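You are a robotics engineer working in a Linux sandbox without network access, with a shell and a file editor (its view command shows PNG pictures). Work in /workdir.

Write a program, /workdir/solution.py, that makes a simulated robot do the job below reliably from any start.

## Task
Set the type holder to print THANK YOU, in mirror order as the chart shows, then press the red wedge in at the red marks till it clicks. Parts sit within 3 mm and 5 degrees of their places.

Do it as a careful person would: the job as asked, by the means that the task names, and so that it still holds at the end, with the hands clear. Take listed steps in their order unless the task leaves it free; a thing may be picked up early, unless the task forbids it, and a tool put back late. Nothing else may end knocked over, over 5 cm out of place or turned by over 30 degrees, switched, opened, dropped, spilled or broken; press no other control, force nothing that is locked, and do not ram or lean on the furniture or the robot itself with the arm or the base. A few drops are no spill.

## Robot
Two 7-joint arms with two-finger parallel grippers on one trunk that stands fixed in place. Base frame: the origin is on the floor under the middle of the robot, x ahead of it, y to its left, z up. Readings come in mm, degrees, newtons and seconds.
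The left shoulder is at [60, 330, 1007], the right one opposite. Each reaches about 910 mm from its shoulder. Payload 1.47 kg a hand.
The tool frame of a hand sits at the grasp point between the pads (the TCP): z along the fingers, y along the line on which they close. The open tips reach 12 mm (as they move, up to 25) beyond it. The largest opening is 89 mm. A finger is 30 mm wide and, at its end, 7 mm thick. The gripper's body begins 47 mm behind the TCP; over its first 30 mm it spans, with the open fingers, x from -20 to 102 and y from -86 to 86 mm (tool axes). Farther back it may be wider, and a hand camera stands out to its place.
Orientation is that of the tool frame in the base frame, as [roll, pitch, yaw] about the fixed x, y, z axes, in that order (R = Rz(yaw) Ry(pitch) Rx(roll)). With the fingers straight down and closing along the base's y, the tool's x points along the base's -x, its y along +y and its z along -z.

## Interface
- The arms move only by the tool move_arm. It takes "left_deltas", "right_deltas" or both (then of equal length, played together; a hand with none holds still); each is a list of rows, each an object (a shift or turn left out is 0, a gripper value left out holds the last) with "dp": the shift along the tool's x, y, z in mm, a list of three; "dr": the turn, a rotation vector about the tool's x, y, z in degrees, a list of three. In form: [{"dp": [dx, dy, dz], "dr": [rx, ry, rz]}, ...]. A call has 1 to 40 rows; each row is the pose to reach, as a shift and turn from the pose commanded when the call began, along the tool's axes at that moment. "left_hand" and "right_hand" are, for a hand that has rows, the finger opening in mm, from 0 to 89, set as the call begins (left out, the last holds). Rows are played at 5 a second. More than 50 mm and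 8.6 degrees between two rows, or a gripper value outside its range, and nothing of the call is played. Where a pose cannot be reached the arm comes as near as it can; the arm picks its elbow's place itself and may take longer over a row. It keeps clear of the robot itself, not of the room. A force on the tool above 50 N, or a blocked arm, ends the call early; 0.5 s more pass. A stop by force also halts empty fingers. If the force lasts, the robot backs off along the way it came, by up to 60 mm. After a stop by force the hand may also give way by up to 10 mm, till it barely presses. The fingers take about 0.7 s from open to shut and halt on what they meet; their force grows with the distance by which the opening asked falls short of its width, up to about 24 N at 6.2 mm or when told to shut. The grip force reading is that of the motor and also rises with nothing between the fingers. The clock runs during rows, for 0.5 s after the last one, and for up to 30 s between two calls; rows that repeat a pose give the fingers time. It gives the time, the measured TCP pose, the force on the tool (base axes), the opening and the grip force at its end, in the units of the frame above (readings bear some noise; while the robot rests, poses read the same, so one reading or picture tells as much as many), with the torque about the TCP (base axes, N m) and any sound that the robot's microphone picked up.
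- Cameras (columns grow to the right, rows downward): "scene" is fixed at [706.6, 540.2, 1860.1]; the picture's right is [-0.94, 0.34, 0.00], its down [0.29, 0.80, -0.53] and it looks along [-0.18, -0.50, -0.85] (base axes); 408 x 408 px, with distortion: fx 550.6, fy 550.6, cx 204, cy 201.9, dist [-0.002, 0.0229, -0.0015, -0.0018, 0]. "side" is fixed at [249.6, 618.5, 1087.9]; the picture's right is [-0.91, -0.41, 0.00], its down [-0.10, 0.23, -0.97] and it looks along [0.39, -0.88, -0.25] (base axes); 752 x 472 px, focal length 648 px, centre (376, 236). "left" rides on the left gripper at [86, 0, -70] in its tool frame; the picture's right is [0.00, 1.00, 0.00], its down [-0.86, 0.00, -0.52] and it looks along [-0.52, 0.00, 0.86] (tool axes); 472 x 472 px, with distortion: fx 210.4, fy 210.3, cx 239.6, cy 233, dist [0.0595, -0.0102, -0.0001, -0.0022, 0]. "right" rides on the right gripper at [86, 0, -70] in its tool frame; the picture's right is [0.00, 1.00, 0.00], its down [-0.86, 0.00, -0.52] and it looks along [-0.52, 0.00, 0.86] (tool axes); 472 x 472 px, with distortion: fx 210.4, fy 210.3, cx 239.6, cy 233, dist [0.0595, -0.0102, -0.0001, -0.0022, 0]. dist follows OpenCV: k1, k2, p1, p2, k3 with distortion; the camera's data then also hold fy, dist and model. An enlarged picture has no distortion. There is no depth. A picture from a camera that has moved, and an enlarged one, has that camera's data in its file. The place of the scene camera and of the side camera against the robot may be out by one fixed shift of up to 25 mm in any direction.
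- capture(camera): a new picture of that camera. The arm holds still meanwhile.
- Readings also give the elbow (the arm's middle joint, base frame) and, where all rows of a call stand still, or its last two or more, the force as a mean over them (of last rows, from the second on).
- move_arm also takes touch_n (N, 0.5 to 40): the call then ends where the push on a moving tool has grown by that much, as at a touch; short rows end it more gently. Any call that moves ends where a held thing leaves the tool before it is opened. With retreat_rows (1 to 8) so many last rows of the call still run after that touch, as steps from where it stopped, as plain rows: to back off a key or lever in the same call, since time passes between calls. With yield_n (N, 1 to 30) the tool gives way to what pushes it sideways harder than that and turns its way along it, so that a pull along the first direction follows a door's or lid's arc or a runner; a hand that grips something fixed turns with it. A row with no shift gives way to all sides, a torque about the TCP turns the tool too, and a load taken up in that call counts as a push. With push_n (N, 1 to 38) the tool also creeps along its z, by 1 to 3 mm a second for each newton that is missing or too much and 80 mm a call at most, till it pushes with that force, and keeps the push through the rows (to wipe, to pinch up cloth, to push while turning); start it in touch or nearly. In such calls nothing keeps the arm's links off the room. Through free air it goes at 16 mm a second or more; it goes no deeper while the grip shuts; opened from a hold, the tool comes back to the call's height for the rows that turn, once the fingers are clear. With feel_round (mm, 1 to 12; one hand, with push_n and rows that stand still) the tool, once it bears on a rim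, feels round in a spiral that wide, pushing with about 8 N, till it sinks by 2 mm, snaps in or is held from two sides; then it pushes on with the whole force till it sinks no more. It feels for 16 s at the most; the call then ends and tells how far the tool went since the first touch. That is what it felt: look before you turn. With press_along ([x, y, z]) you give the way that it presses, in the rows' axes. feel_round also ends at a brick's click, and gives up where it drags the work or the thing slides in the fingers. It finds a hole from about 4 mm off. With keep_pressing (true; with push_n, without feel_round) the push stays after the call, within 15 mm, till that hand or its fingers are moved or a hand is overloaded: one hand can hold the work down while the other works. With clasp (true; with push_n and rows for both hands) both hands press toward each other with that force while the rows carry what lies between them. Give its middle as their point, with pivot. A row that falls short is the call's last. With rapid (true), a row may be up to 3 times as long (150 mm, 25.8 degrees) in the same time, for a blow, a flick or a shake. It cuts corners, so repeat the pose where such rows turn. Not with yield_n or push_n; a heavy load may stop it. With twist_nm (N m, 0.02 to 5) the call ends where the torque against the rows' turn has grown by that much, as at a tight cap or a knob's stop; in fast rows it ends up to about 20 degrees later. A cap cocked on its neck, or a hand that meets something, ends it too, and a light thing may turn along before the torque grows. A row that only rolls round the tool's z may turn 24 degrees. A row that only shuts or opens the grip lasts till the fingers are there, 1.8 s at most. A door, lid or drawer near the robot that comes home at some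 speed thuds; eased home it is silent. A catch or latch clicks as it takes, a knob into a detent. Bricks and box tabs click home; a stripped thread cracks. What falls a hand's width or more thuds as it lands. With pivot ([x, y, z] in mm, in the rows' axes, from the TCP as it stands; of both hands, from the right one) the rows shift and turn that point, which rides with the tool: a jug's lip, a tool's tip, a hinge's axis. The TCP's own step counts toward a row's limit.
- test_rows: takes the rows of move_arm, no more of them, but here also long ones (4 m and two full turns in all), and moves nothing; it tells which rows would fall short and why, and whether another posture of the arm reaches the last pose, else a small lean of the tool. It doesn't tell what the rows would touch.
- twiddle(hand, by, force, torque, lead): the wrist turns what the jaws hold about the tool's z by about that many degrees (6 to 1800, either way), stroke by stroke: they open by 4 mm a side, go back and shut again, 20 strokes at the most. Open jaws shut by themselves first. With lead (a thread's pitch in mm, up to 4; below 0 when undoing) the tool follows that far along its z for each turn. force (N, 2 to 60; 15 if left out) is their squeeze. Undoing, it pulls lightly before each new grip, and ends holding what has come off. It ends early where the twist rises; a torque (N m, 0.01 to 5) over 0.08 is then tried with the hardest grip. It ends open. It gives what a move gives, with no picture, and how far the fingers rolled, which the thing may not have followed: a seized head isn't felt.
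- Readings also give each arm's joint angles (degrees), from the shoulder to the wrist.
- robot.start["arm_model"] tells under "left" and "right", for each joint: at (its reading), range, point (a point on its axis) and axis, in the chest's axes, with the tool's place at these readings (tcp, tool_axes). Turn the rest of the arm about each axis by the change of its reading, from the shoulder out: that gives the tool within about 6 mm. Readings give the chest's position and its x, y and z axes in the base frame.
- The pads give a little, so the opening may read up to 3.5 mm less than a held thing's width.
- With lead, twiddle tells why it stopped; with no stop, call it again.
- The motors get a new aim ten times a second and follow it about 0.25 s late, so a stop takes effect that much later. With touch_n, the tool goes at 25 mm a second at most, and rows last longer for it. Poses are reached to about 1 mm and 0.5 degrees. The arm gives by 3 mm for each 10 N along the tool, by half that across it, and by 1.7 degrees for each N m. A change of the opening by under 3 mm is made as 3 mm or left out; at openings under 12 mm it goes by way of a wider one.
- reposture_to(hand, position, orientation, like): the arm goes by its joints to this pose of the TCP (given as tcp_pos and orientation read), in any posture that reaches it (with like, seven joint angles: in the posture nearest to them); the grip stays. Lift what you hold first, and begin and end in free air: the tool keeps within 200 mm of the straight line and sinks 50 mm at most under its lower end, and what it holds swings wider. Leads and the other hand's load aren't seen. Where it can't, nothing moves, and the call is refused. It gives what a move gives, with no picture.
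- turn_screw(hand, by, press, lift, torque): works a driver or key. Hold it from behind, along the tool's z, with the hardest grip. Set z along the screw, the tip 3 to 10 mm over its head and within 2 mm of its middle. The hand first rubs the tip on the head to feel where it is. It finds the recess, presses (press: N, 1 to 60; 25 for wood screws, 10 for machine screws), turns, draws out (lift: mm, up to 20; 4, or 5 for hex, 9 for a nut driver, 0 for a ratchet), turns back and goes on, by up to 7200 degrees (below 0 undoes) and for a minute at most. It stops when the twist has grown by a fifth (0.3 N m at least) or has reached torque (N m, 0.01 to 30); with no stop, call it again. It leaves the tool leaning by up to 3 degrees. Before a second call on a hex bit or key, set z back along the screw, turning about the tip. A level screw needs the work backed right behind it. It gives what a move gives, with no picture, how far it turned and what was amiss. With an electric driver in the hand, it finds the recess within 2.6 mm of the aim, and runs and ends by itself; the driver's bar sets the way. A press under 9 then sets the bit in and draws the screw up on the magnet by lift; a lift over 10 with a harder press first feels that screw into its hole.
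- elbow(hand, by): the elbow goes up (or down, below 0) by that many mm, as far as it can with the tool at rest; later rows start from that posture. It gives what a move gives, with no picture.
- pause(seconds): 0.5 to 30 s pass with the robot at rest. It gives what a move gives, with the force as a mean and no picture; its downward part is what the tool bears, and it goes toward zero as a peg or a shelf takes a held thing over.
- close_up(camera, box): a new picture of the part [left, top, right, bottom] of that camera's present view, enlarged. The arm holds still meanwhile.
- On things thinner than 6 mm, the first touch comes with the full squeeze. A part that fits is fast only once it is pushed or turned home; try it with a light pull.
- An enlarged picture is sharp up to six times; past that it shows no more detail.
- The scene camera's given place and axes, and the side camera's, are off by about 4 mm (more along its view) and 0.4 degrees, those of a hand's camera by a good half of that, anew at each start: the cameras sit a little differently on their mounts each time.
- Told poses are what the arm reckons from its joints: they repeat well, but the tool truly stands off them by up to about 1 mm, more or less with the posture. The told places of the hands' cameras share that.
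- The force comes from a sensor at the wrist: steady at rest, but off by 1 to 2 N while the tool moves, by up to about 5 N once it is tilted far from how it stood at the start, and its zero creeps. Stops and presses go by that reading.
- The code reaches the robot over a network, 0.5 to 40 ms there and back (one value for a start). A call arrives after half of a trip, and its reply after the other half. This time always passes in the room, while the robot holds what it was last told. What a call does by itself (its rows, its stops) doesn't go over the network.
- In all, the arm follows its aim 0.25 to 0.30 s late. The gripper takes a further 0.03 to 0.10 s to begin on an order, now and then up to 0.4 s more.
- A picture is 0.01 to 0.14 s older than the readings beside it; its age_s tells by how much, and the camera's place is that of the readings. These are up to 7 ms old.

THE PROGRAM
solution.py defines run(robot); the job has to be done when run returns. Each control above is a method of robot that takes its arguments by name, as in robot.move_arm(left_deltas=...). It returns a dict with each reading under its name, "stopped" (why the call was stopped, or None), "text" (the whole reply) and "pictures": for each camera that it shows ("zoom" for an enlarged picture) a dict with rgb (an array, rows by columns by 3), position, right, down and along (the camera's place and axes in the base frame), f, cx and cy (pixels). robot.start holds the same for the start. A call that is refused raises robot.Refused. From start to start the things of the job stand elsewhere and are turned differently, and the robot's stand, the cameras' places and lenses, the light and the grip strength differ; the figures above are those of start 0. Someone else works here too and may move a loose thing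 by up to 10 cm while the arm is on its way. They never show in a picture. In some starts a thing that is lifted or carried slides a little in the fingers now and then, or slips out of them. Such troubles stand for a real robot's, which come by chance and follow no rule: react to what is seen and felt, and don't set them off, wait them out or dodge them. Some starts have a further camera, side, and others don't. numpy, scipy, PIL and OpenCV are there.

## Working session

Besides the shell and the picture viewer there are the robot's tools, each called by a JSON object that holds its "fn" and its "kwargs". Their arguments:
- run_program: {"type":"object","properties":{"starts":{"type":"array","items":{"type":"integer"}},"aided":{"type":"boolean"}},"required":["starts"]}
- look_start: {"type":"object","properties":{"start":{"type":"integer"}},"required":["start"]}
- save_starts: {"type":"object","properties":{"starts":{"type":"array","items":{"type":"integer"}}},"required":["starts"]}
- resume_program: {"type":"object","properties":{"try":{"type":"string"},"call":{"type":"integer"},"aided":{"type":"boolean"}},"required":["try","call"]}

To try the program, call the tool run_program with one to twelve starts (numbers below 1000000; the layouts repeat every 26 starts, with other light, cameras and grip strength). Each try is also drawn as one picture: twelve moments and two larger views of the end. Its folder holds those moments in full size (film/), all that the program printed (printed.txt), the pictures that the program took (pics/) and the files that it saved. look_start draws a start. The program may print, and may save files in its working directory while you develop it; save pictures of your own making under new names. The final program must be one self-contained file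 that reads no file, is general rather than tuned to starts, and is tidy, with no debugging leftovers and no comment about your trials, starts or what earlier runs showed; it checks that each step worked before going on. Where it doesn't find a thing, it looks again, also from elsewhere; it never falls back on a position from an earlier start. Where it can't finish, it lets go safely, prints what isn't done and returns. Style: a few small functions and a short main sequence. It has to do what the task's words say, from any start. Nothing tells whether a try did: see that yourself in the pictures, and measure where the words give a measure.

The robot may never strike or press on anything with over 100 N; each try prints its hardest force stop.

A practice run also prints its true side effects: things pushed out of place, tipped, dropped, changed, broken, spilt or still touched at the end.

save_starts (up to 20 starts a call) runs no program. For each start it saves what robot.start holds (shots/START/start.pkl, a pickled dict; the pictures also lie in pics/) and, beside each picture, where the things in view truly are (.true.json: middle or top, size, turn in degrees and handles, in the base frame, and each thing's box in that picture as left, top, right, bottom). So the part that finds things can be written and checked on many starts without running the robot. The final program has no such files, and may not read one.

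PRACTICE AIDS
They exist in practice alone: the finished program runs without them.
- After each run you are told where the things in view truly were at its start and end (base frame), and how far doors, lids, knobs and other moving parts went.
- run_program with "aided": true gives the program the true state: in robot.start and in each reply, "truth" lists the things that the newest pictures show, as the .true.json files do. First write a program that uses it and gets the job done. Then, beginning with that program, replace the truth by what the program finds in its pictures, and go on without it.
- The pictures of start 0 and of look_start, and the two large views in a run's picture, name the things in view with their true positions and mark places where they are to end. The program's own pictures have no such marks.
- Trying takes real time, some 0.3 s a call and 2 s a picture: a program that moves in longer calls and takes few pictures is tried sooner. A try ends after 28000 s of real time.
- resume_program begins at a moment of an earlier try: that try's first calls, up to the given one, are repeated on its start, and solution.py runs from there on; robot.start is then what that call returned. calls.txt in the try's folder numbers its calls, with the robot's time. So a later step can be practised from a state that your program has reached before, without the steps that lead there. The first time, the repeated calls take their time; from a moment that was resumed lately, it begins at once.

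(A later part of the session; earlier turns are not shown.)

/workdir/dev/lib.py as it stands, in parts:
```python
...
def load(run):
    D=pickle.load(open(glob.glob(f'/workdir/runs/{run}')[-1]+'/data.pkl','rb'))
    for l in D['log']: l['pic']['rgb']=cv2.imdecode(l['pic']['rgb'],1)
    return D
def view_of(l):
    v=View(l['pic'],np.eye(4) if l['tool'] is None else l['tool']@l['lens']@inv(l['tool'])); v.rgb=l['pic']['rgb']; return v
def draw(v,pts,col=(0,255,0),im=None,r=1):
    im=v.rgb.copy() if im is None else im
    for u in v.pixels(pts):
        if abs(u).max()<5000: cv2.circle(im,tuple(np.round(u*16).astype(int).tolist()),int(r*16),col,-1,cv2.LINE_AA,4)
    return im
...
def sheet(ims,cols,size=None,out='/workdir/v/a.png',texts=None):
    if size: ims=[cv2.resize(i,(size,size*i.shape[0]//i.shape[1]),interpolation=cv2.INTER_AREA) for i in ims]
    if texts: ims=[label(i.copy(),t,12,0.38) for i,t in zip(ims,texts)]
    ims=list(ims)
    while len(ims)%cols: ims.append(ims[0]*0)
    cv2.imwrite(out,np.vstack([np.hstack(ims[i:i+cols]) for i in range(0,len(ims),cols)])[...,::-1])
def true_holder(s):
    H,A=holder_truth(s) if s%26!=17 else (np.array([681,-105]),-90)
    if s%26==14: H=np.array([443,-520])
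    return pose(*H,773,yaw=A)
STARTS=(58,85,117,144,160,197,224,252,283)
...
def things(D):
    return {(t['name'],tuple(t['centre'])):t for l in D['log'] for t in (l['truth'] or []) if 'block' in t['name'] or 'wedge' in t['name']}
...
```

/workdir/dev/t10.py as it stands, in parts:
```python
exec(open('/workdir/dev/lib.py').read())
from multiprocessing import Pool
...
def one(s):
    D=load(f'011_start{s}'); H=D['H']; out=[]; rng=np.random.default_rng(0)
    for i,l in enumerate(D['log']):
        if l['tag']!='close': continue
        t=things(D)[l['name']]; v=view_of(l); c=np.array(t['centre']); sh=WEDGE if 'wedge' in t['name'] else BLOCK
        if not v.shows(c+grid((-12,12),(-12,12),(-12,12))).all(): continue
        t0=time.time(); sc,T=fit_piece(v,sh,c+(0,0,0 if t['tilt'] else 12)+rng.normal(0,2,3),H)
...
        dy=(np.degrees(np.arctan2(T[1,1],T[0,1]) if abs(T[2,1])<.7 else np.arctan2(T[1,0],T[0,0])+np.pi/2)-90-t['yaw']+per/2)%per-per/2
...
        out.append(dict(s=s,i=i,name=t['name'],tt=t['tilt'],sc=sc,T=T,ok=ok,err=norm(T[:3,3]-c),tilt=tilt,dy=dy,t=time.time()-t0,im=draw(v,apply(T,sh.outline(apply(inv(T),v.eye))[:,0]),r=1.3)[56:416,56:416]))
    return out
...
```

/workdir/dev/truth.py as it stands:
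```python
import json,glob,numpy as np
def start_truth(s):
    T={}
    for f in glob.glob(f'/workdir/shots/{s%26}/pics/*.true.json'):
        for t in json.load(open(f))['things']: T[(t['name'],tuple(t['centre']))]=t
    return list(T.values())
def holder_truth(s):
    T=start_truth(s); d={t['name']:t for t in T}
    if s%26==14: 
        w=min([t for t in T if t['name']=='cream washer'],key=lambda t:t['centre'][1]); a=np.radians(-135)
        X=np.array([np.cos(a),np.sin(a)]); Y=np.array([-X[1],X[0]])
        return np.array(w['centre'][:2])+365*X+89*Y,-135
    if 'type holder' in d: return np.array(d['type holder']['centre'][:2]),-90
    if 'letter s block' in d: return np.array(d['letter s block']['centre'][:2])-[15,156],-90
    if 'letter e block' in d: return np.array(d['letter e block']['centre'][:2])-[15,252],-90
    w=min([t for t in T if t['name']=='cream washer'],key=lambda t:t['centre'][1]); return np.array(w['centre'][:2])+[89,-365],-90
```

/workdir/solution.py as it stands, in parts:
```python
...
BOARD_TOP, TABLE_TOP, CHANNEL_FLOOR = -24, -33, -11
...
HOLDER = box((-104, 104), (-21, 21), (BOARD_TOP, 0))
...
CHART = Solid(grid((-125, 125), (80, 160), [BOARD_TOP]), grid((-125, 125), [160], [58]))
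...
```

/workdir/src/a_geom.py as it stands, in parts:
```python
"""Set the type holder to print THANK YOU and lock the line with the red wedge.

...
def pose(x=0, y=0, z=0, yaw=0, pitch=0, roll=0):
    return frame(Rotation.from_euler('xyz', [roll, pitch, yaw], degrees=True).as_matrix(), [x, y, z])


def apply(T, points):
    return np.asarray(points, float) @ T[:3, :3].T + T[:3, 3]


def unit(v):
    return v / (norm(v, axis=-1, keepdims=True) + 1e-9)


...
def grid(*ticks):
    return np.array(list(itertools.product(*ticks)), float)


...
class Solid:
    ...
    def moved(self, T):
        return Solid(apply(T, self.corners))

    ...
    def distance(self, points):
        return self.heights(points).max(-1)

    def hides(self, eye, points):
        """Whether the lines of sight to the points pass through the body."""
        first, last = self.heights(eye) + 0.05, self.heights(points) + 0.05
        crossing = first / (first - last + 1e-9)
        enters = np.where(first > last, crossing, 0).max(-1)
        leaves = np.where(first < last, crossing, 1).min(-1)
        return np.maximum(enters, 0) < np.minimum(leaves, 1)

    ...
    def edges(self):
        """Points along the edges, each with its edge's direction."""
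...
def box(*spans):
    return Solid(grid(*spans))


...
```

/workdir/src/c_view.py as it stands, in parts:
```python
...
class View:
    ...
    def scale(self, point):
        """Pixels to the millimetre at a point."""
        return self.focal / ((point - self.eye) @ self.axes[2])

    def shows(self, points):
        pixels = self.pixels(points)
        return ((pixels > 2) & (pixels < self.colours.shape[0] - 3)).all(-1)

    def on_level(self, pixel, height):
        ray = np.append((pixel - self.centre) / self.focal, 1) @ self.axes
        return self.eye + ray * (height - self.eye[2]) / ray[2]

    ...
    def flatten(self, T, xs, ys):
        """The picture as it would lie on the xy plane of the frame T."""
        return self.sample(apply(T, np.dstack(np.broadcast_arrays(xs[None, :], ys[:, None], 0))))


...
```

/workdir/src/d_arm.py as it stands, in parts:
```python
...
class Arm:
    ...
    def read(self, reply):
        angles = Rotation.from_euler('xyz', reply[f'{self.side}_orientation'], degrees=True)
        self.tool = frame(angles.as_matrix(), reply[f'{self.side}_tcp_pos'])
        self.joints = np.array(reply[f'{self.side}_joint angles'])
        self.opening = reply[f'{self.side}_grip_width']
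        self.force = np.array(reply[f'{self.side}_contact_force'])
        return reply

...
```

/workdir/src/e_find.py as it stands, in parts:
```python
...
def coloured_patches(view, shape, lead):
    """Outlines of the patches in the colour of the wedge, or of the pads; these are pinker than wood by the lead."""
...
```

```bash
cd /workdir; cat > dev/lay.py <<'E'
exec(open('/workdir/dev/lib.py').read())
for s in range(26):
    H=true_holder(s); out=[]
    for t in sorted(start_truth(s),key=lambda t:t['name']):
        n=t['name']
        if 'block' not in n and 'wedge' not in n: continue
        n=n.replace('letter ','').replace(' block','').replace('flower','*').replace('heart','<3').replace('red wedge','W')
        if n in 'sre': continue
        p=apply(inv(H),t['centre']); h=t['foot_top_z'][1]-t['foot_top_z'][0]
        out.append(f"{n}({p[0]:.0f},{p[1]:.0f}){'' if h>26 and abs(t.get('tilt',0))<5 or n=='W' else '_%d'%h}")
    print(s,H[:2,3].astype(int).tolist(),' '.join(out))
E
python3 dev/lay.py; python3 - <<'E'
import json,glob
print(json.load(open(glob.glob('/workdir/shots/0/pics/*scene.true.json')[0]))['things'][0])
E
ls runs/011_start58 runs/011_start58/pics | head -30; cat dev/t10.py
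```

```text
0 [631, -105] *(96,-53) *(-91,-58) <3(302,-23) a(-231,109) h(281,-105)_16 k(5,51) n(133,-106)_16 o(-25,-120) t(-223,-92)_22 u(-129,-115) y(-182,-103) W(227,96)
1 [681, -155] *(253,42) *(206,72) <3(110,49) a(-82,-52) h(337,-88) k(-95,47) n(-46,-51) o(273,117) t(5,-98) u(-113,-113) y(-210,-110) W(145,-135)
2 [631, -105] *(61,-57) *(203,108) <3(165,-17) a(-205,-106) h(72,-103) k(-117,-105)_22 n(321,135) o(171,43) t(-33,-110) u(-229,52) y(-192,30) W(56,50)
3 [631, -155] *(332,10) *(269,68) <3(152,-98)_16 a(-236,56) h(210,139) k(6,-94) n(270,-105) o(-51,-55) t(-175,-72) u(-264,-106) y(-158,146) W(94,-51)
4 [631, -105] *(197,-108) *(325,3) <3(332,-87) a(-189,-54) h(181,-72) k(-240,79) n(95,56) o(309,63) t(-175,148) u(101,-112) y(-191,7) W(53,-70)
5 [631, -205] *(-108,-109)_16 *(81,-55) <3(116,-101) a(-11,-111) h(341,49) k(-169,155) n(336,-19) o(74,43) t(58,-116) u(-200,-58) y(-232,-127) W(262,-109)
6 [681, -105] *(177,107) *(328,-6) <3(209,26) a(-225,156) h(311,-81) k(-303,81)_16 n(198,-99)_16 o(59,-118) t(-104,-106) u(-5,-99) y(-256,-109) W(103,-110)
7 [631, -155] *(278,-46) *(239,89) <3(-29,-108) a(-241,-116) h(280,-105) k(-223,-24) n(166,130) o(210,210) t(-199,-91) u(25,-105)_22 y(-220,134) W(200,100)
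8 [631, -105] *(328,130) *(232,83) <3(257,-115) a(-190,109) h(122,-62) k(-203,-108) n(-43,-72) o(242,-25) t(-183,-44) u(-125,-104)_16 y(-286,-102) W(133,-110)
9 [631, -105] *(36,-126) *(214,72) <3(225,-70) a(-7,-67) h(114,-52) k(-55,-108) n(19,52) o(211,115) t(91,-102)_16 u(174,-21) y(-244,-104) W(124,-102)
10 [681, -155] *(92,-100)_16 *(199,90) <3(243,94) a(-82,-101) h(314,-74) k(-36,-54) n(236,-93)_16 o(41,-110) t(-266,55) u(-227,-24) y(-135,-104)_22 W(156,89)
11 [631, -155] *(231,82) *(182,158) <3(261,1) a(-98,-54) h(271,105) k(-214,140) n(275,39) o(68,-46) t(-255,116) u(-60,-74) y(31,-110) W(167,35)
12 [631, -155] *(306,-10)_16 *(170,-98)_16 <3(219,-101) a(-54,-103) h(332,95) k(55,51) n(117,57) o(77,-114) t(42,-66) u(-61,50) y(-236,69) W(127,-74)
13 [631, -105] *(329,25) *(334,68) <3(207,63) a(-143,-95) h(154,-115) k(-187,130) n(225,-111) o(276,-102) t(-234,-111) u(-303,177) y(89,-104) W(204,-21)
14 [443, -520] *(103,-117) *(255,-66) <3(218,-32) a(-188,102) h(255,120) k(33,-69) n(-20,-98)_16 o(206,135) t(-73,-97) u(-209,-16) y(-214,-93) W(52,-110)
15 [631, -205] *(258,-24) *(281,-111) <3(266,32) a(-155,141) h(85,49) k(19,47) n(91,-122) o(39,-114) t(-303,-56)_29 u(154,-98)_16 y(-223,-116) W(244,85)
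16 [681, -105] *(-102,-107)_16 *(326,-71) <3(273,-3) a(-41,-129) h(322,-10) k(-306,-49)_31 n(176,34) o(114,-57) t(-212,38) u(108,50) y(-196,-108) W(78,-124)
17 [681, -105] *(330,33) *(-26,-100) <3(-123,-62) a(-155,192)_16 h(165,-45) k(-138,-113) n(139,-106) o(254,56) t(-233,-114) u(-163,119) y(17,-48) W(59,-73)
18 [681, -155] *(-54,-72) *(232,49) <3(68,-102) a(-103,-61) h(222,-1) k(-237,-110) n(196,-104) o(260,-111) t(-276,96) u(-305,-3)_16 y(-130,-108) W(276,32)
19 [631, -105] *(199,-22) *(287,-104) <3(22,-105) a(-170,120) h(333,-108) k(-218,-4) n(151,-113) o(220,92) t(-44,-105) u(9,-54) y(-212,96) W(229,-111)
20 [681, -205] *(-96,-66) *(276,-108) <3(52,51) a(-272,143) h(320,44) k(-112,-117) n(-37,-113) o(249,113) t(-192,-106) u(-162,139) y(-288,-102) W(224,44)
21 [681, -155] *(343,34) *(88,-60) <3(124,-58) a(-86,-109) h(32,50) k(-197,109) n(324,-39) o(-68,-69) t(-246,92) u(-113,-63) y(2,-100)_16 W(107,-111)
22 [631, -205] *(44,-59) *(163,-45) <3(253,-47) a(-183,-87) h(309,-79) k(-237,-44) n(87,-111) o(345,17) t(-75,-73) u(-226,-119) y(-225,138) W(38,-110)
23 [681, -155] *(255,-69) *(-6,-67) <3(63,-75) a(-47,-54) h(211,126) k(-121,-55) n(312,53)_22 o(115,-54) t(-191,-105) u(89,50) y(-98,-107) W(209,27)
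24 [631, -105] *(19,-105) *(185,-101) <3(145,-94) a(-280,-108) h(324,69) k(-267,61) n(156,124) o(232,-112) t(-164,124) u(-81,-60) y(-146,-98) W(228,-21)
25 [681, -205] *(298,1) *(266,-109) <3(230,109) a(-90,-57) h(108,-110) k(-169,-103)_16 n(227,38) o(45,-63) t(-261,-109) u(60,-116) y(-174,-24) W(173,49)
{'name': 'flower block', 'centre': [578.0, -201.0, 762.0], 'size': [16.0, 22.0, 27.0], 'yaw': -60.0, 'tilt': 0, 'foot_top_z': [749.0, 776.0], 'box': [141, 168, 153, 183]}
runs/011_start58:
calls.txt
data.pkl
film
film.png
pics
printed.txt
solution.py

runs/011_start58/pics:
000_left.json
000_left.png
000_right.json
000_right.png
000_scene.json
000_scene.png
000_side.json
000_side.png
001_zoom.json
001_zoom.png
005_zoom.json
005_zoom.png
009_zoom.json
009_zoom.png
014_zoom.json
014_zoom.png
017_zoom.json
017_zoom.png
021_zoom.json
021_zoom.png
exec(open('/workdir/dev/lib.py').read())
from multiprocessing import Pool
cv2.setNumThreads(1)
def one(s):
    D=load(f'011_start{s}'); H=D['H']; out=[]; rng=np.random.default_rng(0)
    for i,l in enumerate(D['log']):
        if l['tag']!='close': continue
        t=things(D)[l['name']]; v=view_of(l); c=np.array(t['centre']); sh=WEDGE if 'wedge' in t['name'] else BLOCK
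        if not v.shows(c+grid((-12,12),(-12,12),(-12,12))).all(): continue
        t0=time.time(); sc,T=fit_piece(v,sh,c+(0,0,0 if t['tilt'] else 12)+rng.normal(0,2,3),H)
        tilt=np.degrees(np.arccos(np.clip(T[2,2],-1,1))); h=np.ptp(apply(T,sh.hull.corners)[:,2]); per=180 if not t['tilt'] else 90
        dy=(np.degrees(np.arctan2(T[1,1],T[0,1]) if abs(T[2,1])<.7 else np.arctan2(T[1,0],T[0,0])+np.pi/2)-90-t['yaw']+per/2)%per-per/2
        ok=norm(T[:3,3]-c)<4 and abs(tilt-t['tilt'])<8 and abs(h-np.ptp(t['foot_top_z']))<2.5 and (abs(dy)<4 or t['tilt'])
        out.append(dict(s=s,i=i,name=t['name'],tt=t['tilt'],sc=sc,T=T,ok=ok,err=norm(T[:3,3]-c),tilt=tilt,dy=dy,t=time.time()-t0,im=draw(v,apply(T,sh.outline(apply(inv(T),v.eye))[:,0]),r=1.3)[56:416,56:416]))
    return out
if __name__=='__main__':
    R=sum(Pool(2).map(one,[s for s in STARTS if s!=144]),[])
    pickle.dump(R,open('/workdir/dev/t10.pkl','wb'))
    for n,f in (('up',lambda r:'block' in r['name'] and not r['tt']),('lying',lambda r:'block' in r['name'] and r['tt']),('wedge',lambda r:'wedge' in r['name'])):
        G=[r for r in R if f(r)]; print(n,len(G),'ok',np.percentile([r['sc'] for r in G if r['ok']],(0,5,25,50,90)),'bad',np.sort([r['sc'] for r in G if not r['ok']]),'t',np.mean([r['t'] for r in G]).round(2))
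    B=sorted([r for r in R if not r['ok']],key=lambda r:-r['sc'])[:16]+sorted([r for r in R if r['ok']],key=lambda r:r['sc'])[:8]
    sheet([r['im'] for r in B],8,210,texts=[f"{r['s']} {r['sc']:.2f} e{r['err']:.1f} t{r['tilt']:.0f}/{r['tt']} y{r['dy']:.0f} {r['ok']}" for r in B])
```

```bash
cd /workdir; cat > dev/t13.py <<'E'
exec(open('/workdir/dev/lib.py').read())
R=pickle.load(open('/workdir/dev/t10.pkl','rb'))
# flattened pads and label sides for each kind
rows={}
cache={}
for r in R:
    if 'block' not in r['name'] or r['tt'] or not r['ok']: continue
    rows.setdefault(r['name'],[])
    if len(rows[r['name']])>=8 or sum(x[0]==r['s'] for x in rows[r['name']])>=1: continue
    if r['s'] not in cache: cache[r['s']]=load(f"011_start{r['s']}")
    D=cache[r['s']]; l=D['log'][r['i']]; v=view_of(l); T=r['T']; t=things(D)[l['name']]
    if np.cos(np.radians(t['yaw'])-np.arctan2(T[1,0],T[0,0]))<0: T=T@pose(yaw=180)
    v.colours=v.rgb.astype(np.float32)
    top=v.flatten(T@pose(z=13.5),np.arange(-9,9,.2),np.arange(12,-12,-.2))
    side=v.flatten(T@pose(y=-10.85,roll=90),np.arange(-9,9,.2),np.arange(12,-12,-.2))
    if apply(inv(T),v.eye)[1]>-40: side*=0
    rows[r['name']].append((r['s'],np.hstack([top,side]).astype(np.uint8)))
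ims=[]
for n in sorted(rows):
    x=[a[1] for a in rows[n]]
    x+=[x[0]*0]*(8-len(x)); ims+=x
sheet(ims,8)
print(sorted(rows))
E
python3 dev/t13.py
```

```text
['flower block', 'heart block', 'letter a block', 'letter e block', 'letter h block', 'letter k block', 'letter n block', 'letter o block', 'letter r block', 'letter s block', 'letter t block', 'letter u block', 'letter y block']
```

View /workdir/v/a.png

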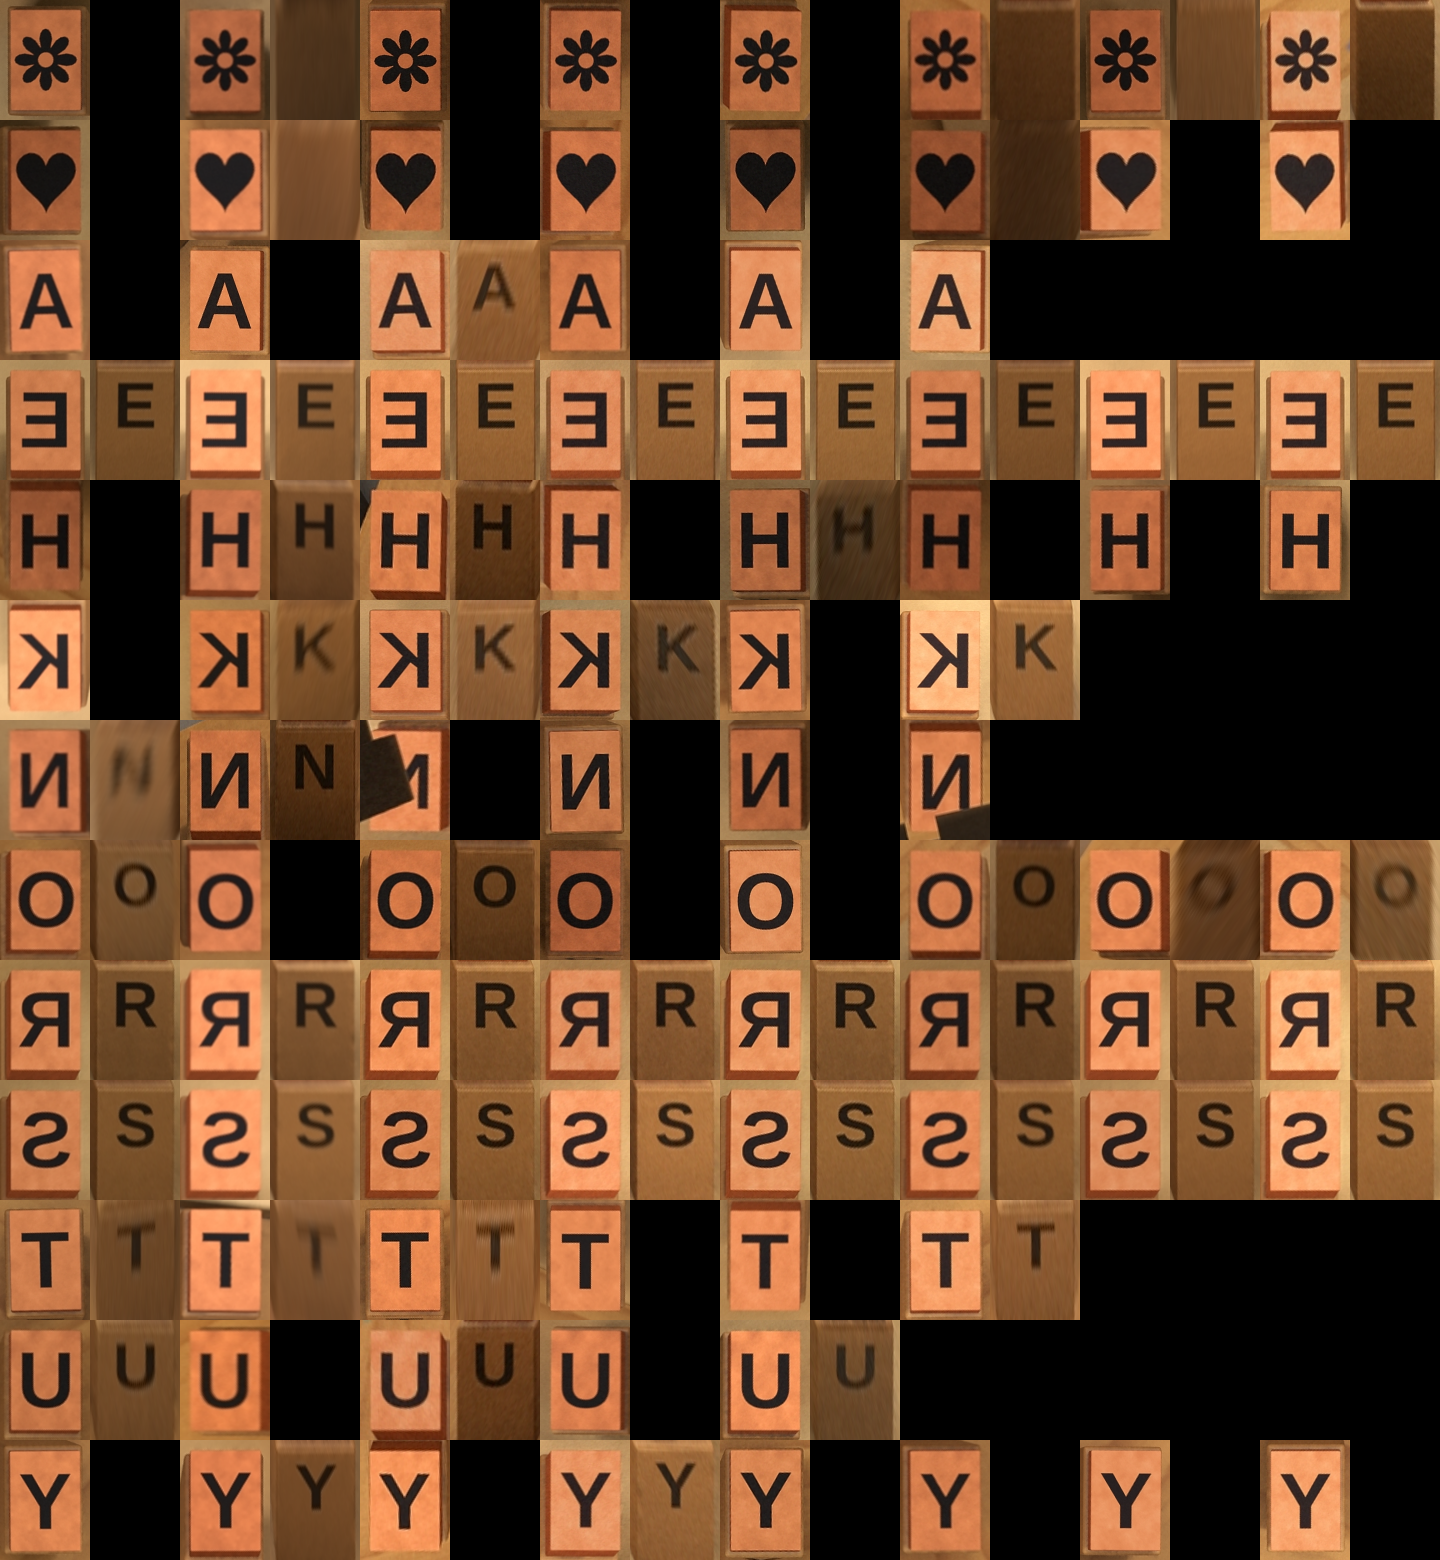

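```bash
cd /workdir; cat > src/f_read.py <<'E'


# ---------------------------------------------------------------- reading type

@functools.cache
def stencil(sign):
    """A sign as it stands on a printing face, mirrored, at four pixels to the millimetre."""
    canvas, turn = np.zeros((200, 200), np.uint8), np.linspace(0, 2 * np.pi, 200)
    if sign == 'flower':
        curve = np.array([np.cos(turn), np.sin(turn)]) * (42 + 38 * abs(np.cos(4 * turn)) ** 0.7)
        cv2.circle(cv2.fillPoly(canvas, [(100 + curve.T).astype(np.int32)], 255), (100, 100), 17, 0, -1)
    elif sign == 'heart':
        curve = np.array([16 * np.sin(turn) ** 3, np.cos(np.outer(turn, (1, 2, 3, 4))) @ (-13, 5, 2, 1)])
        cv2.fillPoly(canvas, [(100 + 5 * curve.T).astype(np.int32)], 255)
    else:
        cv2.putText(canvas, sign, (30, 160), cv2.FONT_HERSHEY_SIMPLEX, 5, 255, 22)
    left, top, width, height = cv2.boundingRect(canvas)
    columns, rows = (41, 46) if sign.isupper() else (48, 48)
    ink = cv2.resize(canvas[top:top + height, left:left + width][:, ::-1], (columns, rows), interpolation=cv2.INTER_AREA)
    return cv2.GaussianBlur(np.pad(ink, ((7, 7), (1, 1))).astype(np.float32), (0, 0), 1.5)


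def ink_on(view, face):
    """How dark a face of a block is all over, at four pixels to the millimetre."""
    return -view.flatten(face, np.arange(-7, 7, 0.25), np.arange(9, -9, -0.25))[..., 0]


def likeness(ink, model):
    return cv2.matchTemplate(np.ascontiguousarray(ink), model, cv2.TM_CCOEFF_NORMED).max()


def read_face(view, T):
    """The sign on an upright block, its pose with the sign's head toward y, and how alike the sign is."""
    readings = [(likeness(ink_on(view, turned @ pose(z=13.5)), stencil(sign)), sign, turned)
                for turned in (T, T @ pose(yaw=180)) for sign in SIGNS]
    return max(readings, key=lambda reading: reading[0])


def label_likeness(view, T, sign):
    """How alike the block's front side is to the small label that letters bear there."""
    return likeness(ink_on(view, T @ pose(0, -10.85, 2.5, roll=90) @ np.diag([-0.8, 0.8, 1, 1])), stencil(sign))
E
cat >> src/b_parts.py <<'E'

LINE = ['flower', 'U', 'O', 'Y', 'heart', 'K', 'N', 'A', 'H', 'T', 'flower']
SIGNS = sorted({*LINE, 'E', 'R', 'S'})
E
cat > dev/t14.py <<'E'
exec(open('/workdir/dev/lib.py').read())
R=pickle.load(open('/workdir/dev/t10.pkl','rb')); cache={}; out=[]; lab=[]
for r in R:
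    if 'block' not in r['name'] or r['tt'] or not r['ok']: continue
    if r['s'] not in cache: cache[r['s']]=load(f"011_start{r['s']}")
    D=cache[r['s']]; l=D['log'][r['i']]; v=view_of(l); T=r['T']; t=things(D)[l['name']]
    if np.cos(np.radians(t['yaw'])-np.arctan2(T[1,0],T[0,0]))<0: T=T@pose(yaw=180)
    n=r['name'].replace('letter ','').replace(' block',''); n=n.upper() if len(n)==1 else n
    sc={(s,k):likeness(ink_on(v,T@pose(yaw=k)@pose(z=13.5)),stencil(s)) for s in SIGNS for k in (0,180)}
    sym=n in ('flower','O','H','N','S')
    good=max(sc[n,0],sc[n,180] if sym else -1); bad=max((x,k) for k,x in sc.items() if k[0]!=n or (k[1] and not sym))
    out.append((n,good,good-bad[0],bad[1]))
    if n in 'OHN':
        e=unit(apply(inv(T),v.eye))
        TT=T if e[1]<0 else T@pose(yaw=180)
        ink=ink_on(v,TT@pose(0,-10.85,2.5,roll=90)@np.diag([.8,.8,1,1]))
        lab.append((abs(e[1]),e[1]<0,label_likeness(v,TT,n),ink[10:-10,6:-6].std(),n))
for n in SIGNS:
    G=[o for o in out if o[0]==n]; w=min(G,key=lambda o:o[2])
    print(n,len(G),np.percentile([o[1] for o in G],(0,10,50)),np.percentile([o[2] for o in G],(0,10,50)),w[3])
for x in sorted(lab): print('%.2f %d %.2f %.2f %s'%x,end=' | ')
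sheet([np.dstack([cv2.resize(stencil(s),(96,120)).astype(np.uint8)]*3) for s in SIGNS],13)
E
python3 dev/t14.py
```

```text
A 17 [0.89 0.89 0.9 ] [0.27 0.27 0.28] ('heart', 180)
E 19 [0.85 0.85 0.86] [0.19 0.19 0.2 ] ('S', 180)
H 24 [0.83 0.83 0.85] [0.13 0.13 0.14] ('R', 180)
K 14 [0.86 0.86 0.88] [0.25 0.26 0.27] ('R', 0)
N 19 [0.57 0.77 0.81] [-0.01  0.2   0.21] ('K', 180)
O 20 [0.9  0.91 0.91] [0.17 0.18 0.19] ('U', 0)
R 19 [0.87 0.88 0.89] [0.27 0.28 0.29] ('U', 180)
S 19 [0.87 0.87 0.89] [0.3  0.3  0.31] ('E', 0)
T 14 [0.93 0.93 0.94] [0.24 0.25 0.26] ('Y', 0)
U 12 [0.87 0.88 0.89] [0.15 0.15 0.16] ('O', 180)
Y 20 [0.9  0.92 0.92] [0.19 0.2  0.2 ] ('A', 180)
flower 43 [0.54 0.91 0.92] [0.09 0.28 0.29] ('heart', 180)
heart 24 [0.97 0.97 0.98] [0.2  0.2  0.21] ('flower', 180)
0.00 1 0.28 0.05 O | 0.01 0 0.03 0.05 H | 0.01 1 0.09 0.12 N | 0.03 1 0.36 0.01 H | 0.04 0 0.08 0.03 H | 0.04 0 0.09 0.02 H | 0.05 1 0.10 0.06 H | 0.06 0 0.03 0.04 H | 0.06 0 0.16 0.07 N | 0.06 1 0.35 0.06 O | 0.07 0 0.19 0.03 N | 0.07 1 0.44 0.07 H | 0.07 1 0.46 0.13 H | 0.08 0 0.27 0.04 N | 0.10 1 0.38 0.13 O | 0.11 0 0.18 0.02 O | 0.11 1 0.66 0.07 H | 0.13 0 0.12 0.02 O | 0.14 0 0.04 0.02 H | 0.14 1 0.70 0.10 O | 0.15 1 0.85 0.21 H | 0.15 1 0.81 0.24 N | 0.16 1 0.78 0.14 H | 0.16 0 0.17 0.03 N | 0.18 1 0.75 0.14 N | 0.18 1 0.78 0.14 O | 0.18 1 0.80 0.17 O | 0.19 0 0.21 0.02 O | 0.19 0 0.15 0.03 N | 0.20 0 0.27 0.03 N | 0.22 1 0.84 0.28 N | 0.23 1 0.83 0.29 N | 0.23 0 0.14 0.03 O | 0.24 0 0.16 0.01 H | 0.29 0 0.22 0.02 O | 0.29 1 0.90 0.26 H | 0.31 1 0.87 0.32 O | 0.32 0 0.19 0.05 N | 0.32 0 0.15 0.02 H | 0.35 0 0.17 0.02 O | 0.36 0 0.13 0.03 H | 0.39 1 0.83 0.37 N | 0.39 1 0.91 0.37 O | 0.39 1 0.85 0.43 H | 0.42 1 0.86 0.41 H | 0.42 0 0.18 0.02 H | 0.44 1 0.88 0.42 H | 0.44 0 0.13 0.03 O | 0.44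 1 0.83 0.45 N | 0.48 1 0.84 0.38 N | 0.49 1 0.94 0.44 O | 0.50 1 0.91 0.35 O | 0.52 0 0.11 0.04 N | 0.53 1 0.86 0.44 H | 0.53 0 0.04 0.03 O | 0.53 0 0.06 0.06 N | 0.54 0 0.14 0.02 H | 0.56 1 0.84 0.47 N | 0.56 1 0.94 0.45 O | 0.58 1 0.94 0.43 O | 0.59 0 0.05 0.03 H | 0.59 1 0.85 0.40 H | 0.59 1 0.84 0.52 N | 
```

```bash
cd /workdir; cat > dev/t15.py <<'E'
exec(open('/workdir/dev/lib.py').read())
ims=[];tx=[]
for s in STARTS:
    D=load(f'011_start{s}'); H=D['H']; TH={k:t for k,t in things(D).items()}
    for t in start_truth(s):
        if 'block' in t['name'] or 'wedge' in t['name']: TH[t['name'],tuple(t['centre'])]=t
    seen={k:[] for k in TH}; false=[]
    for l in D['log']:
        if l['tag']!='tile': continue
        v=view_of(l)
        for shape in (BLOCK,WEDGE):
            for c in coloured_patches(v,shape,0.14):
                p=v.on_level(c[:,0].mean(0),H[2,3]-(5 if shape is BLOCK else 18)); a=cv2.contourArea(c)/v.scale(p)**2; q=apply(inv(H),p)
                if a<10 or norm((p-v.eye)[:2])>300 or not(-330<q[0]<366 and -146<q[1]<259): continue
                if CHART.moved(H).hides(v.eye,p[None]).any() or (shape is WEDGE and HOLDER.moved(H).distance(p)<12): continue
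                k=min(TH,key=lambda k:norm((p-k[1])[:2])); d=norm((p-k[1])[:2])
                if d<28 and ('wedge' in k[0])==(shape is WEDGE): seen[k].append((int(a),int(d)))
                else:
                    false.append((q[:2].round().astype(int).tolist(),int(a),'W' if shape is WEDGE else 'B'))
                    u=np.clip(c[:,0].mean(0).astype(int),40,431); im=v.rgb.copy(); cv2.drawContours(im,[c],0,(0,255,0),1); ims.append(im[u[1]-40:u[1]+40,u[0]-40:u[0]+40]); tx.append(f'{s} {false[-1][2]} {int(a)}')
    print(s,'missed',[(k[0],apply(inv(H),k[1])[:2].round()) for k in seen if not seen[k]],'lying',[(k[0][:8],seen[k]) for k in seen if TH[k]['tilt'] and 'block' in k[0]])
    print('   false',len(false),false[:8])
sheet(ims[:72],12,120,texts=tx[:72])
E
python3 dev/t15.py
```

```text
58 missed [('letter a block', array([-224.,  156.]))] lying [('letter k', [(68, 5)]), ('letter n', [(20, 1), (17, 1), (36, 12), (72, 12), (74, 17)])]
   false 10 [([108, -90], 43, 'B'), ([114, -112], 18, 'B'), ([114, -107], 37, 'B'), ([99, -115], 599, 'B'), ([92, 19], 202, 'B'), ([95, -17], 12, 'B'), ([95, -16], 19, 'B'), ([95, 18], 170, 'B')]
85 missed [] lying [('letter u', [(75, 12), (115, 17), (31, 7), (58, 16)])]
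   false 9 [([204, 99], 607, 'B'), ([203, 88], 17, 'B'), ([192, 100], 26, 'B'), ([200, 101], 688, 'B'), ([198, 92], 803, 'B'), ([193, 90], 697, 'B'), ([89, -16], 13, 'B'), ([96, 20], 176, 'B')]
117 missed [] lying []
   false 16 [([208, -18], 621, 'B'), ([91, -19], 157, 'B'), ([197, -16], 34, 'B'), ([91, 20], 12, 'B'), ([204, -16], 612, 'B'), ([202, -24], 673, 'B'), ([197, -26], 605, 'B'), ([92, 21], 207, 'B')]
144 missed [] lying [('letter n', [(21, 1), (96, 20), (40, 10), (48, 12)])]
   false 10 [([290, -142], 11, 'B'), ([57, -90], 41, 'B'), ([46, -120], 698, 'B'), ([92, -21], 14, 'B'), ([38, -120], 608, 'B'), ([64, -102], 720, 'B'), ([157, -139], 49, 'B'), ([-281, -141], 11, 'B')]
160 missed [] lying []
   false 13 [([57, -64], 651, 'B'), ([90, 19], 11, 'B'), ([92, 19], 210, 'B'), ([92, -16], 12, 'B'), ([53, -75], 709, 'B'), ([95, 19], 177, 'B'), ([95, -16], 192, 'B'), ([46, -75], 625, 'B')]
197 missed [('letter a block', array([-157.,  141.]))] lying [('letter u', [(63, 19), (38, 11), (16, 15), (54, 12), (94, 12), (60, 12), (62, 8)]), ('letter t', [(131, 10), (37, 7)])]
   false 17 [([247, 84], 622, 'B'), ([225, -133], 24, 'B'), ([241, -128], 12, 'B'), ([238, -142], 184, 'B'), ([248, -129], 19, 'B'), ([246, 78], 17, 'B'), ([241, 87], 673, 'B'), ([239, 76], 739, 'B')]
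224 missed [] lying [('flower b', [(104, 12), (100, 17), (55, 7)]), ('letter k', [(119, 7), (95, 8)])]
   false 9 [([89, -98], 32, 'B'), ([90, -22], 13, 'B'), ([93, 20], 210, 'B'), ([93, -15], 13, 'B'), ([78, -126], 624, 'B'), ([96, -15], 195, 'B'), ([96, 19], 183, 'B'), ([66, -127], 561, 'B')]
252 missed [] lying [('letter u', [(98, 14), (51, 5)])]
   false 8 [([272, 36], 645, 'B'), ([272, 27], 683, 'B'), ([253, 20], 18, 'B'), ([93, 20], 202, 'B'), ([93, -15], 210, 'B'), ([96, 20], 174, 'B'), ([96, -14], 187, 'B'), ([-91, -140], 74, 'B')]
283 missed [] lying [('letter n', [(35, 8), (55, 15)])]
   false 14 [([198, 29], 12, 'B'), ([209, 30], 604, 'B'), ([208, 21], 708, 'B'), ([203, 19], 654, 'B'), ([93, 20], 204, 'B'), ([93, -15], 13, 'B'), ([95, 20], 171, 'B'), ([96, -14], 182, 'B')]
```

View /workdir/v/a.png

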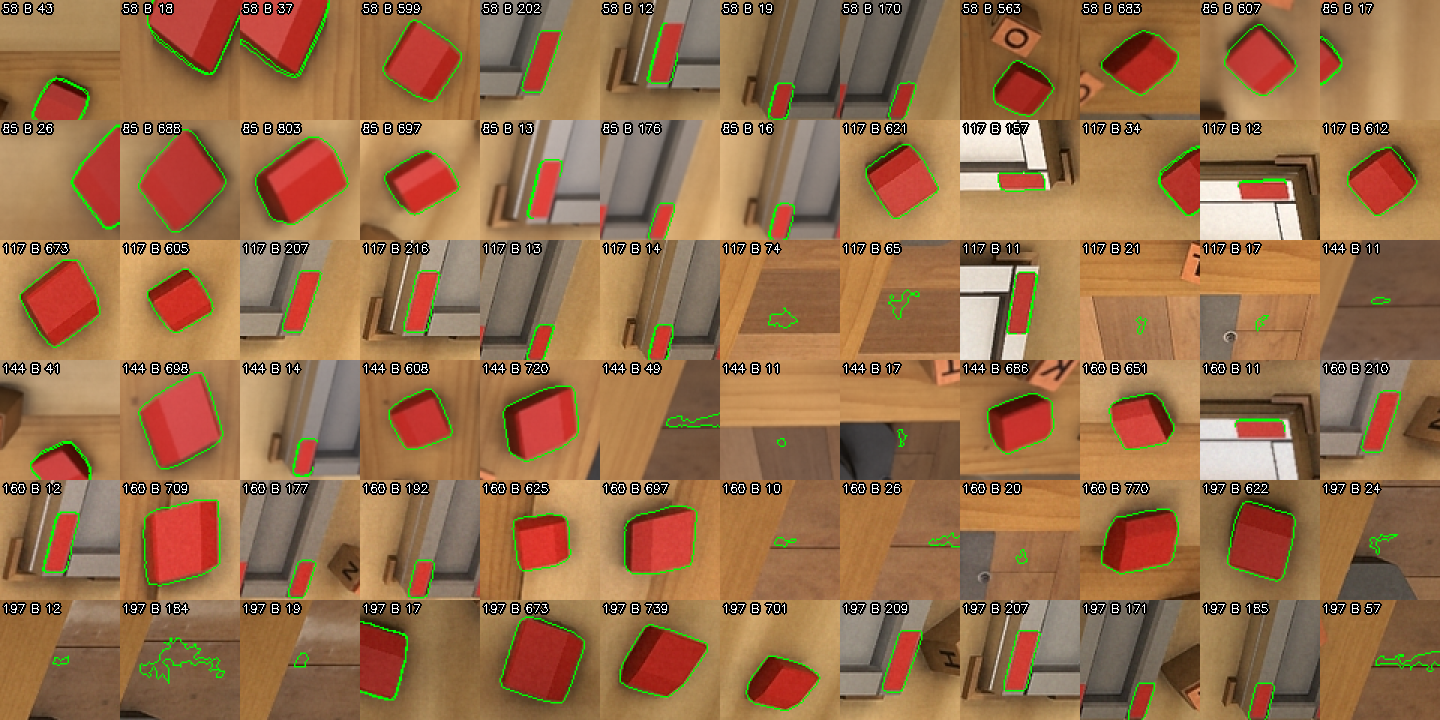

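```bash
cd /workdir; cat > dev/t16.py <<'E'
exec(open('/workdir/dev/lib.py').read())
ims=[]
NB=[box((-900,-322),(-125,215),(TABLE_TOP,-9)),box((-900,-375),(50,215),(TABLE_TOP,90))]
for s in (58,117,252):
    D=load(f'011_start{s}'); H=D['H']
    L=[l for l in D['log'] if l['tag']=='tile']
    L.sort(key=lambda l:-sum(view_of(l).shows(apply(H,grid(range(-500,-320,20),range(0,200,20),[-20])))))
    for l in L[:3]:
        v=view_of(l); im=None
        for b in NB: im=draw(v,apply(H,b.edges[::3,0]),im=im)
        ims.append(im)
sheet(ims,3,472)
E
python3 dev/t16.py
```

```text
(no output)
```

View /workdir/v/a.png

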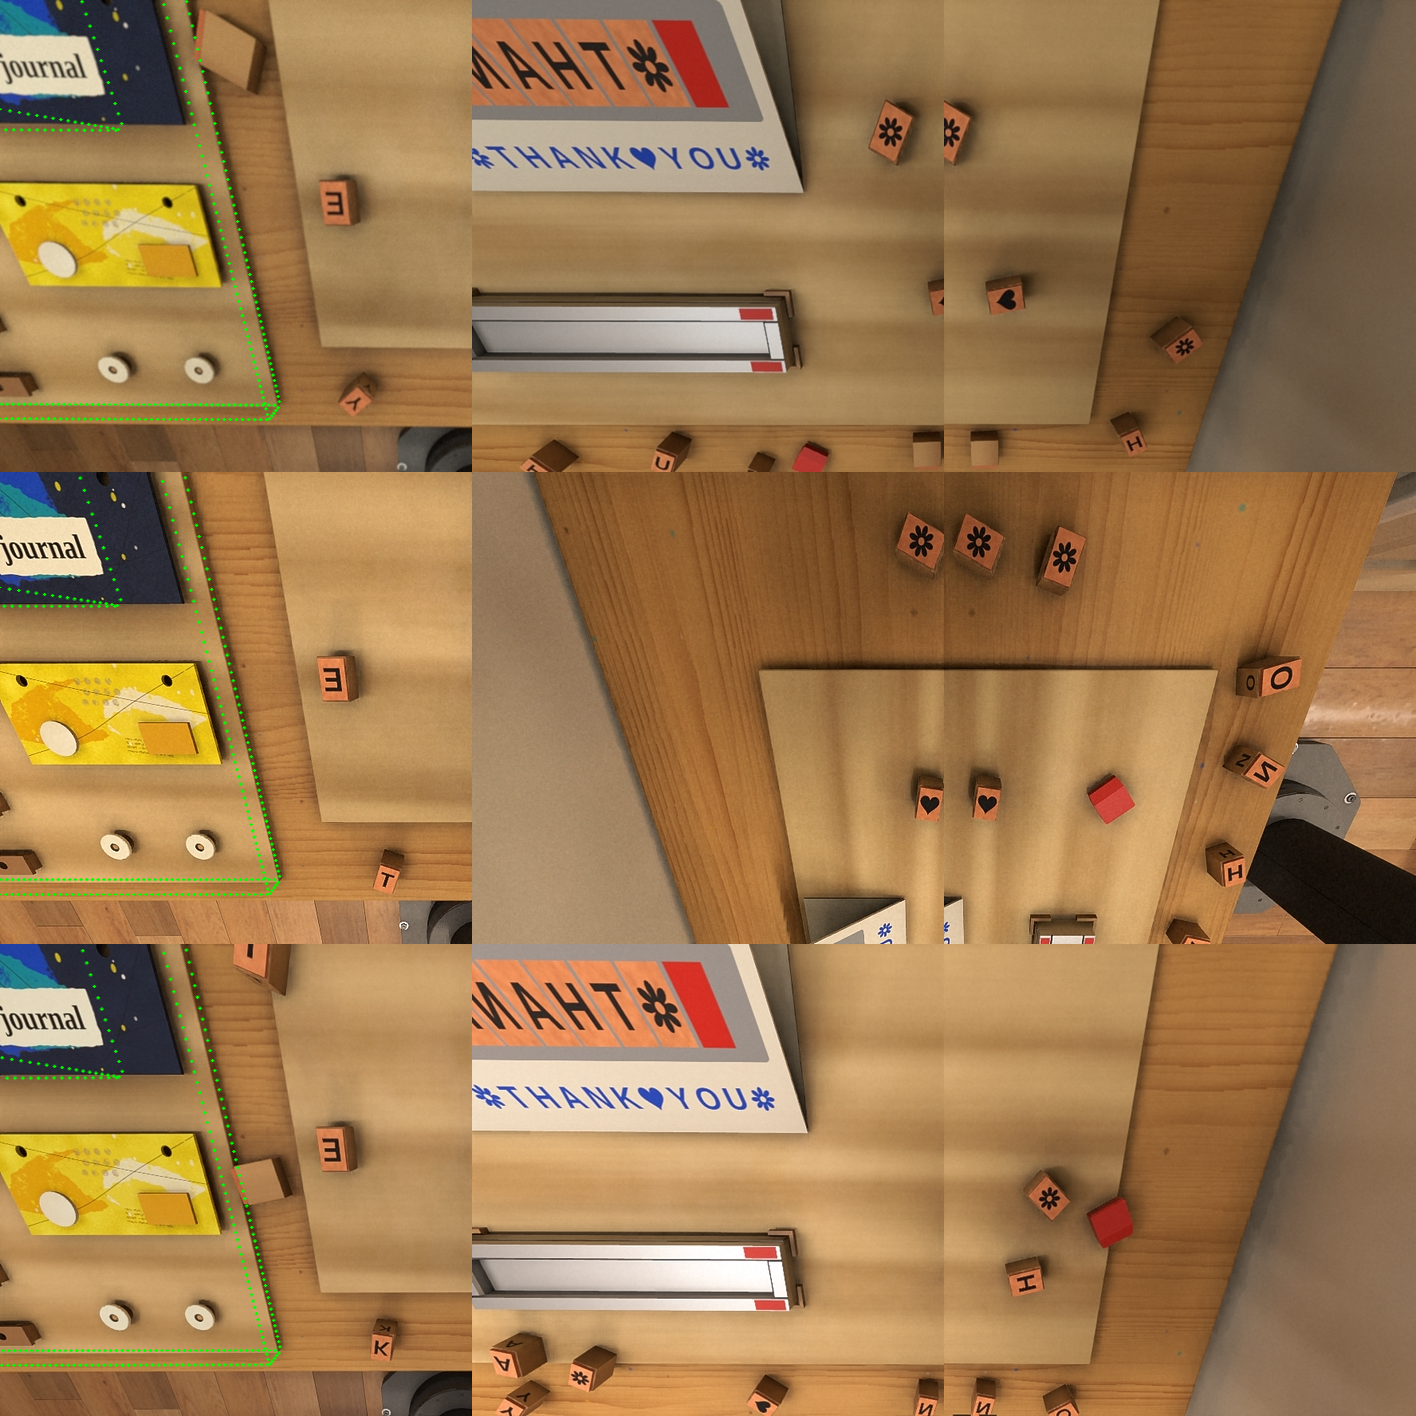

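```bash
cd /workdir; python3 - <<'E'
import cv2,glob,numpy as np
ims=[]
for s in (5,14,20):
    ims.append(cv2.resize(cv2.imread(glob.glob(f'shots/{s}/pics/*scene.png')[0]),(472,472)))
for s in (5,22,20):
    ims.append(cv2.imread(glob.glob(f'shots/{s}/pics/*left.png')[0]))
cv2.imwrite('v/a.png',np.vstack([np.hstack(ims[:3]),np.hstack(ims[3:])]))
import json
for s in range(26):
  for f in glob.glob(f'shots/{s}/pics/*.true.json'):
    for t in json.load(open(f))['things']:
        if s in (5,20) and 'block' not in t['name']: print(s,t['name'],t['centre'],t['size'],t['foot_top_z'])
E
```

```text
5 red wedge [522.0, -467.0, 746.0] [12.0, 22.0, 24.0] [740.0, 752.0]
5 cream washer [542.0, 160.0, 758.0] [19.0, 19.0, 3.0] [757.0, 760.0]
5 cream washer [542.0, 220.0, 758.0] [19.0, 19.0, 3.0] [757.0, 760.0]
5 red wedge [522.0, -467.0, 746.0] [12.0, 22.0, 24.0] [740.0, 752.0]
5 cream washer [542.0, 160.0, 758.0] [19.0, 19.0, 3.0] [757.0, 760.0]
5 cream washer [542.0, 220.0, 758.0] [19.0, 19.0, 3.0] [757.0, 760.0]
5 red wedge [522.0, -467.0, 746.0] [12.0, 22.0, 24.0] [740.0, 752.0]
5 cream washer [542.0, 160.0, 758.0] [19.0, 19.0, 3.0] [757.0, 760.0]
5 cream washer [542.0, 220.0, 758.0] [19.0, 19.0, 3.0] [757.0, 760.0]
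5 red wedge [522.0, -467.0, 746.0] [12.0, 22.0, 24.0] [740.0, 752.0]
5 cream washer [542.0, 160.0, 758.0] [19.0, 19.0, 3.0] [757.0, 760.0]
5 cream washer [542.0, 220.0, 758.0] [19.0, 19.0, 3.0] [757.0, 760.0]
20 red wedge [725.0, -429.0, 755.0] [12.0, 22.0, 24.0] [749.0, 761.0]
20 cream washer [592.0, 160.0, 758.0] [19.0, 19.0, 3.0] [757.0, 760.0]
20 type holder [681.0, -205.0, 761.0] [208.0, 44.0, 24.0] [749.0, 773.0]
20 cream washer [592.0, 220.0, 758.0] [19.0, 19.0, 3.0] [757.0, 760.0]
20 red wedge [725.0, -429.0, 755.0] [12.0, 22.0, 24.0] [749.0, 761.0]
20 cream washer [592.0, 160.0, 758.0] [19.0, 19.0, 3.0] [757.0, 760.0]
20 type holder [681.0, -205.0, 761.0] [208.0, 44.0, 24.0] [749.0, 773.0]
20 cream washer [592.0, 220.0, 758.0] [19.0, 19.0, 3.0] [757.0, 760.0]
20 red wedge [725.0, -429.0, 755.0] [12.0, 22.0, 24.0] [749.0, 761.0]
20 cream washer [592.0, 160.0, 758.0] [19.0, 19.0, 3.0] [757.0, 760.0]
20 type holder [681.0, -205.0, 761.0] [208.0, 44.0, 24.0] [749.0, 773.0]
20 cream washer [592.0, 220.0, 758.0] [19.0, 19.0, 3.0] [757.0, 760.0]
20 red wedge [725.0, -429.0, 755.0] [12.0, 22.0, 24.0] [749.0, 761.0]
20 cream washer [592.0, 160.0, 758.0] [19.0, 19.0, 3.0] [757.0, 760.0]
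20 type holder [681.0, -205.0, 761.0] [208.0, 44.0, 24.0] [749.0, 773.0]
20 cream washer [592.0, 220.0, 758.0] [19.0, 19.0, 3.0] [757.0, 760.0]
```

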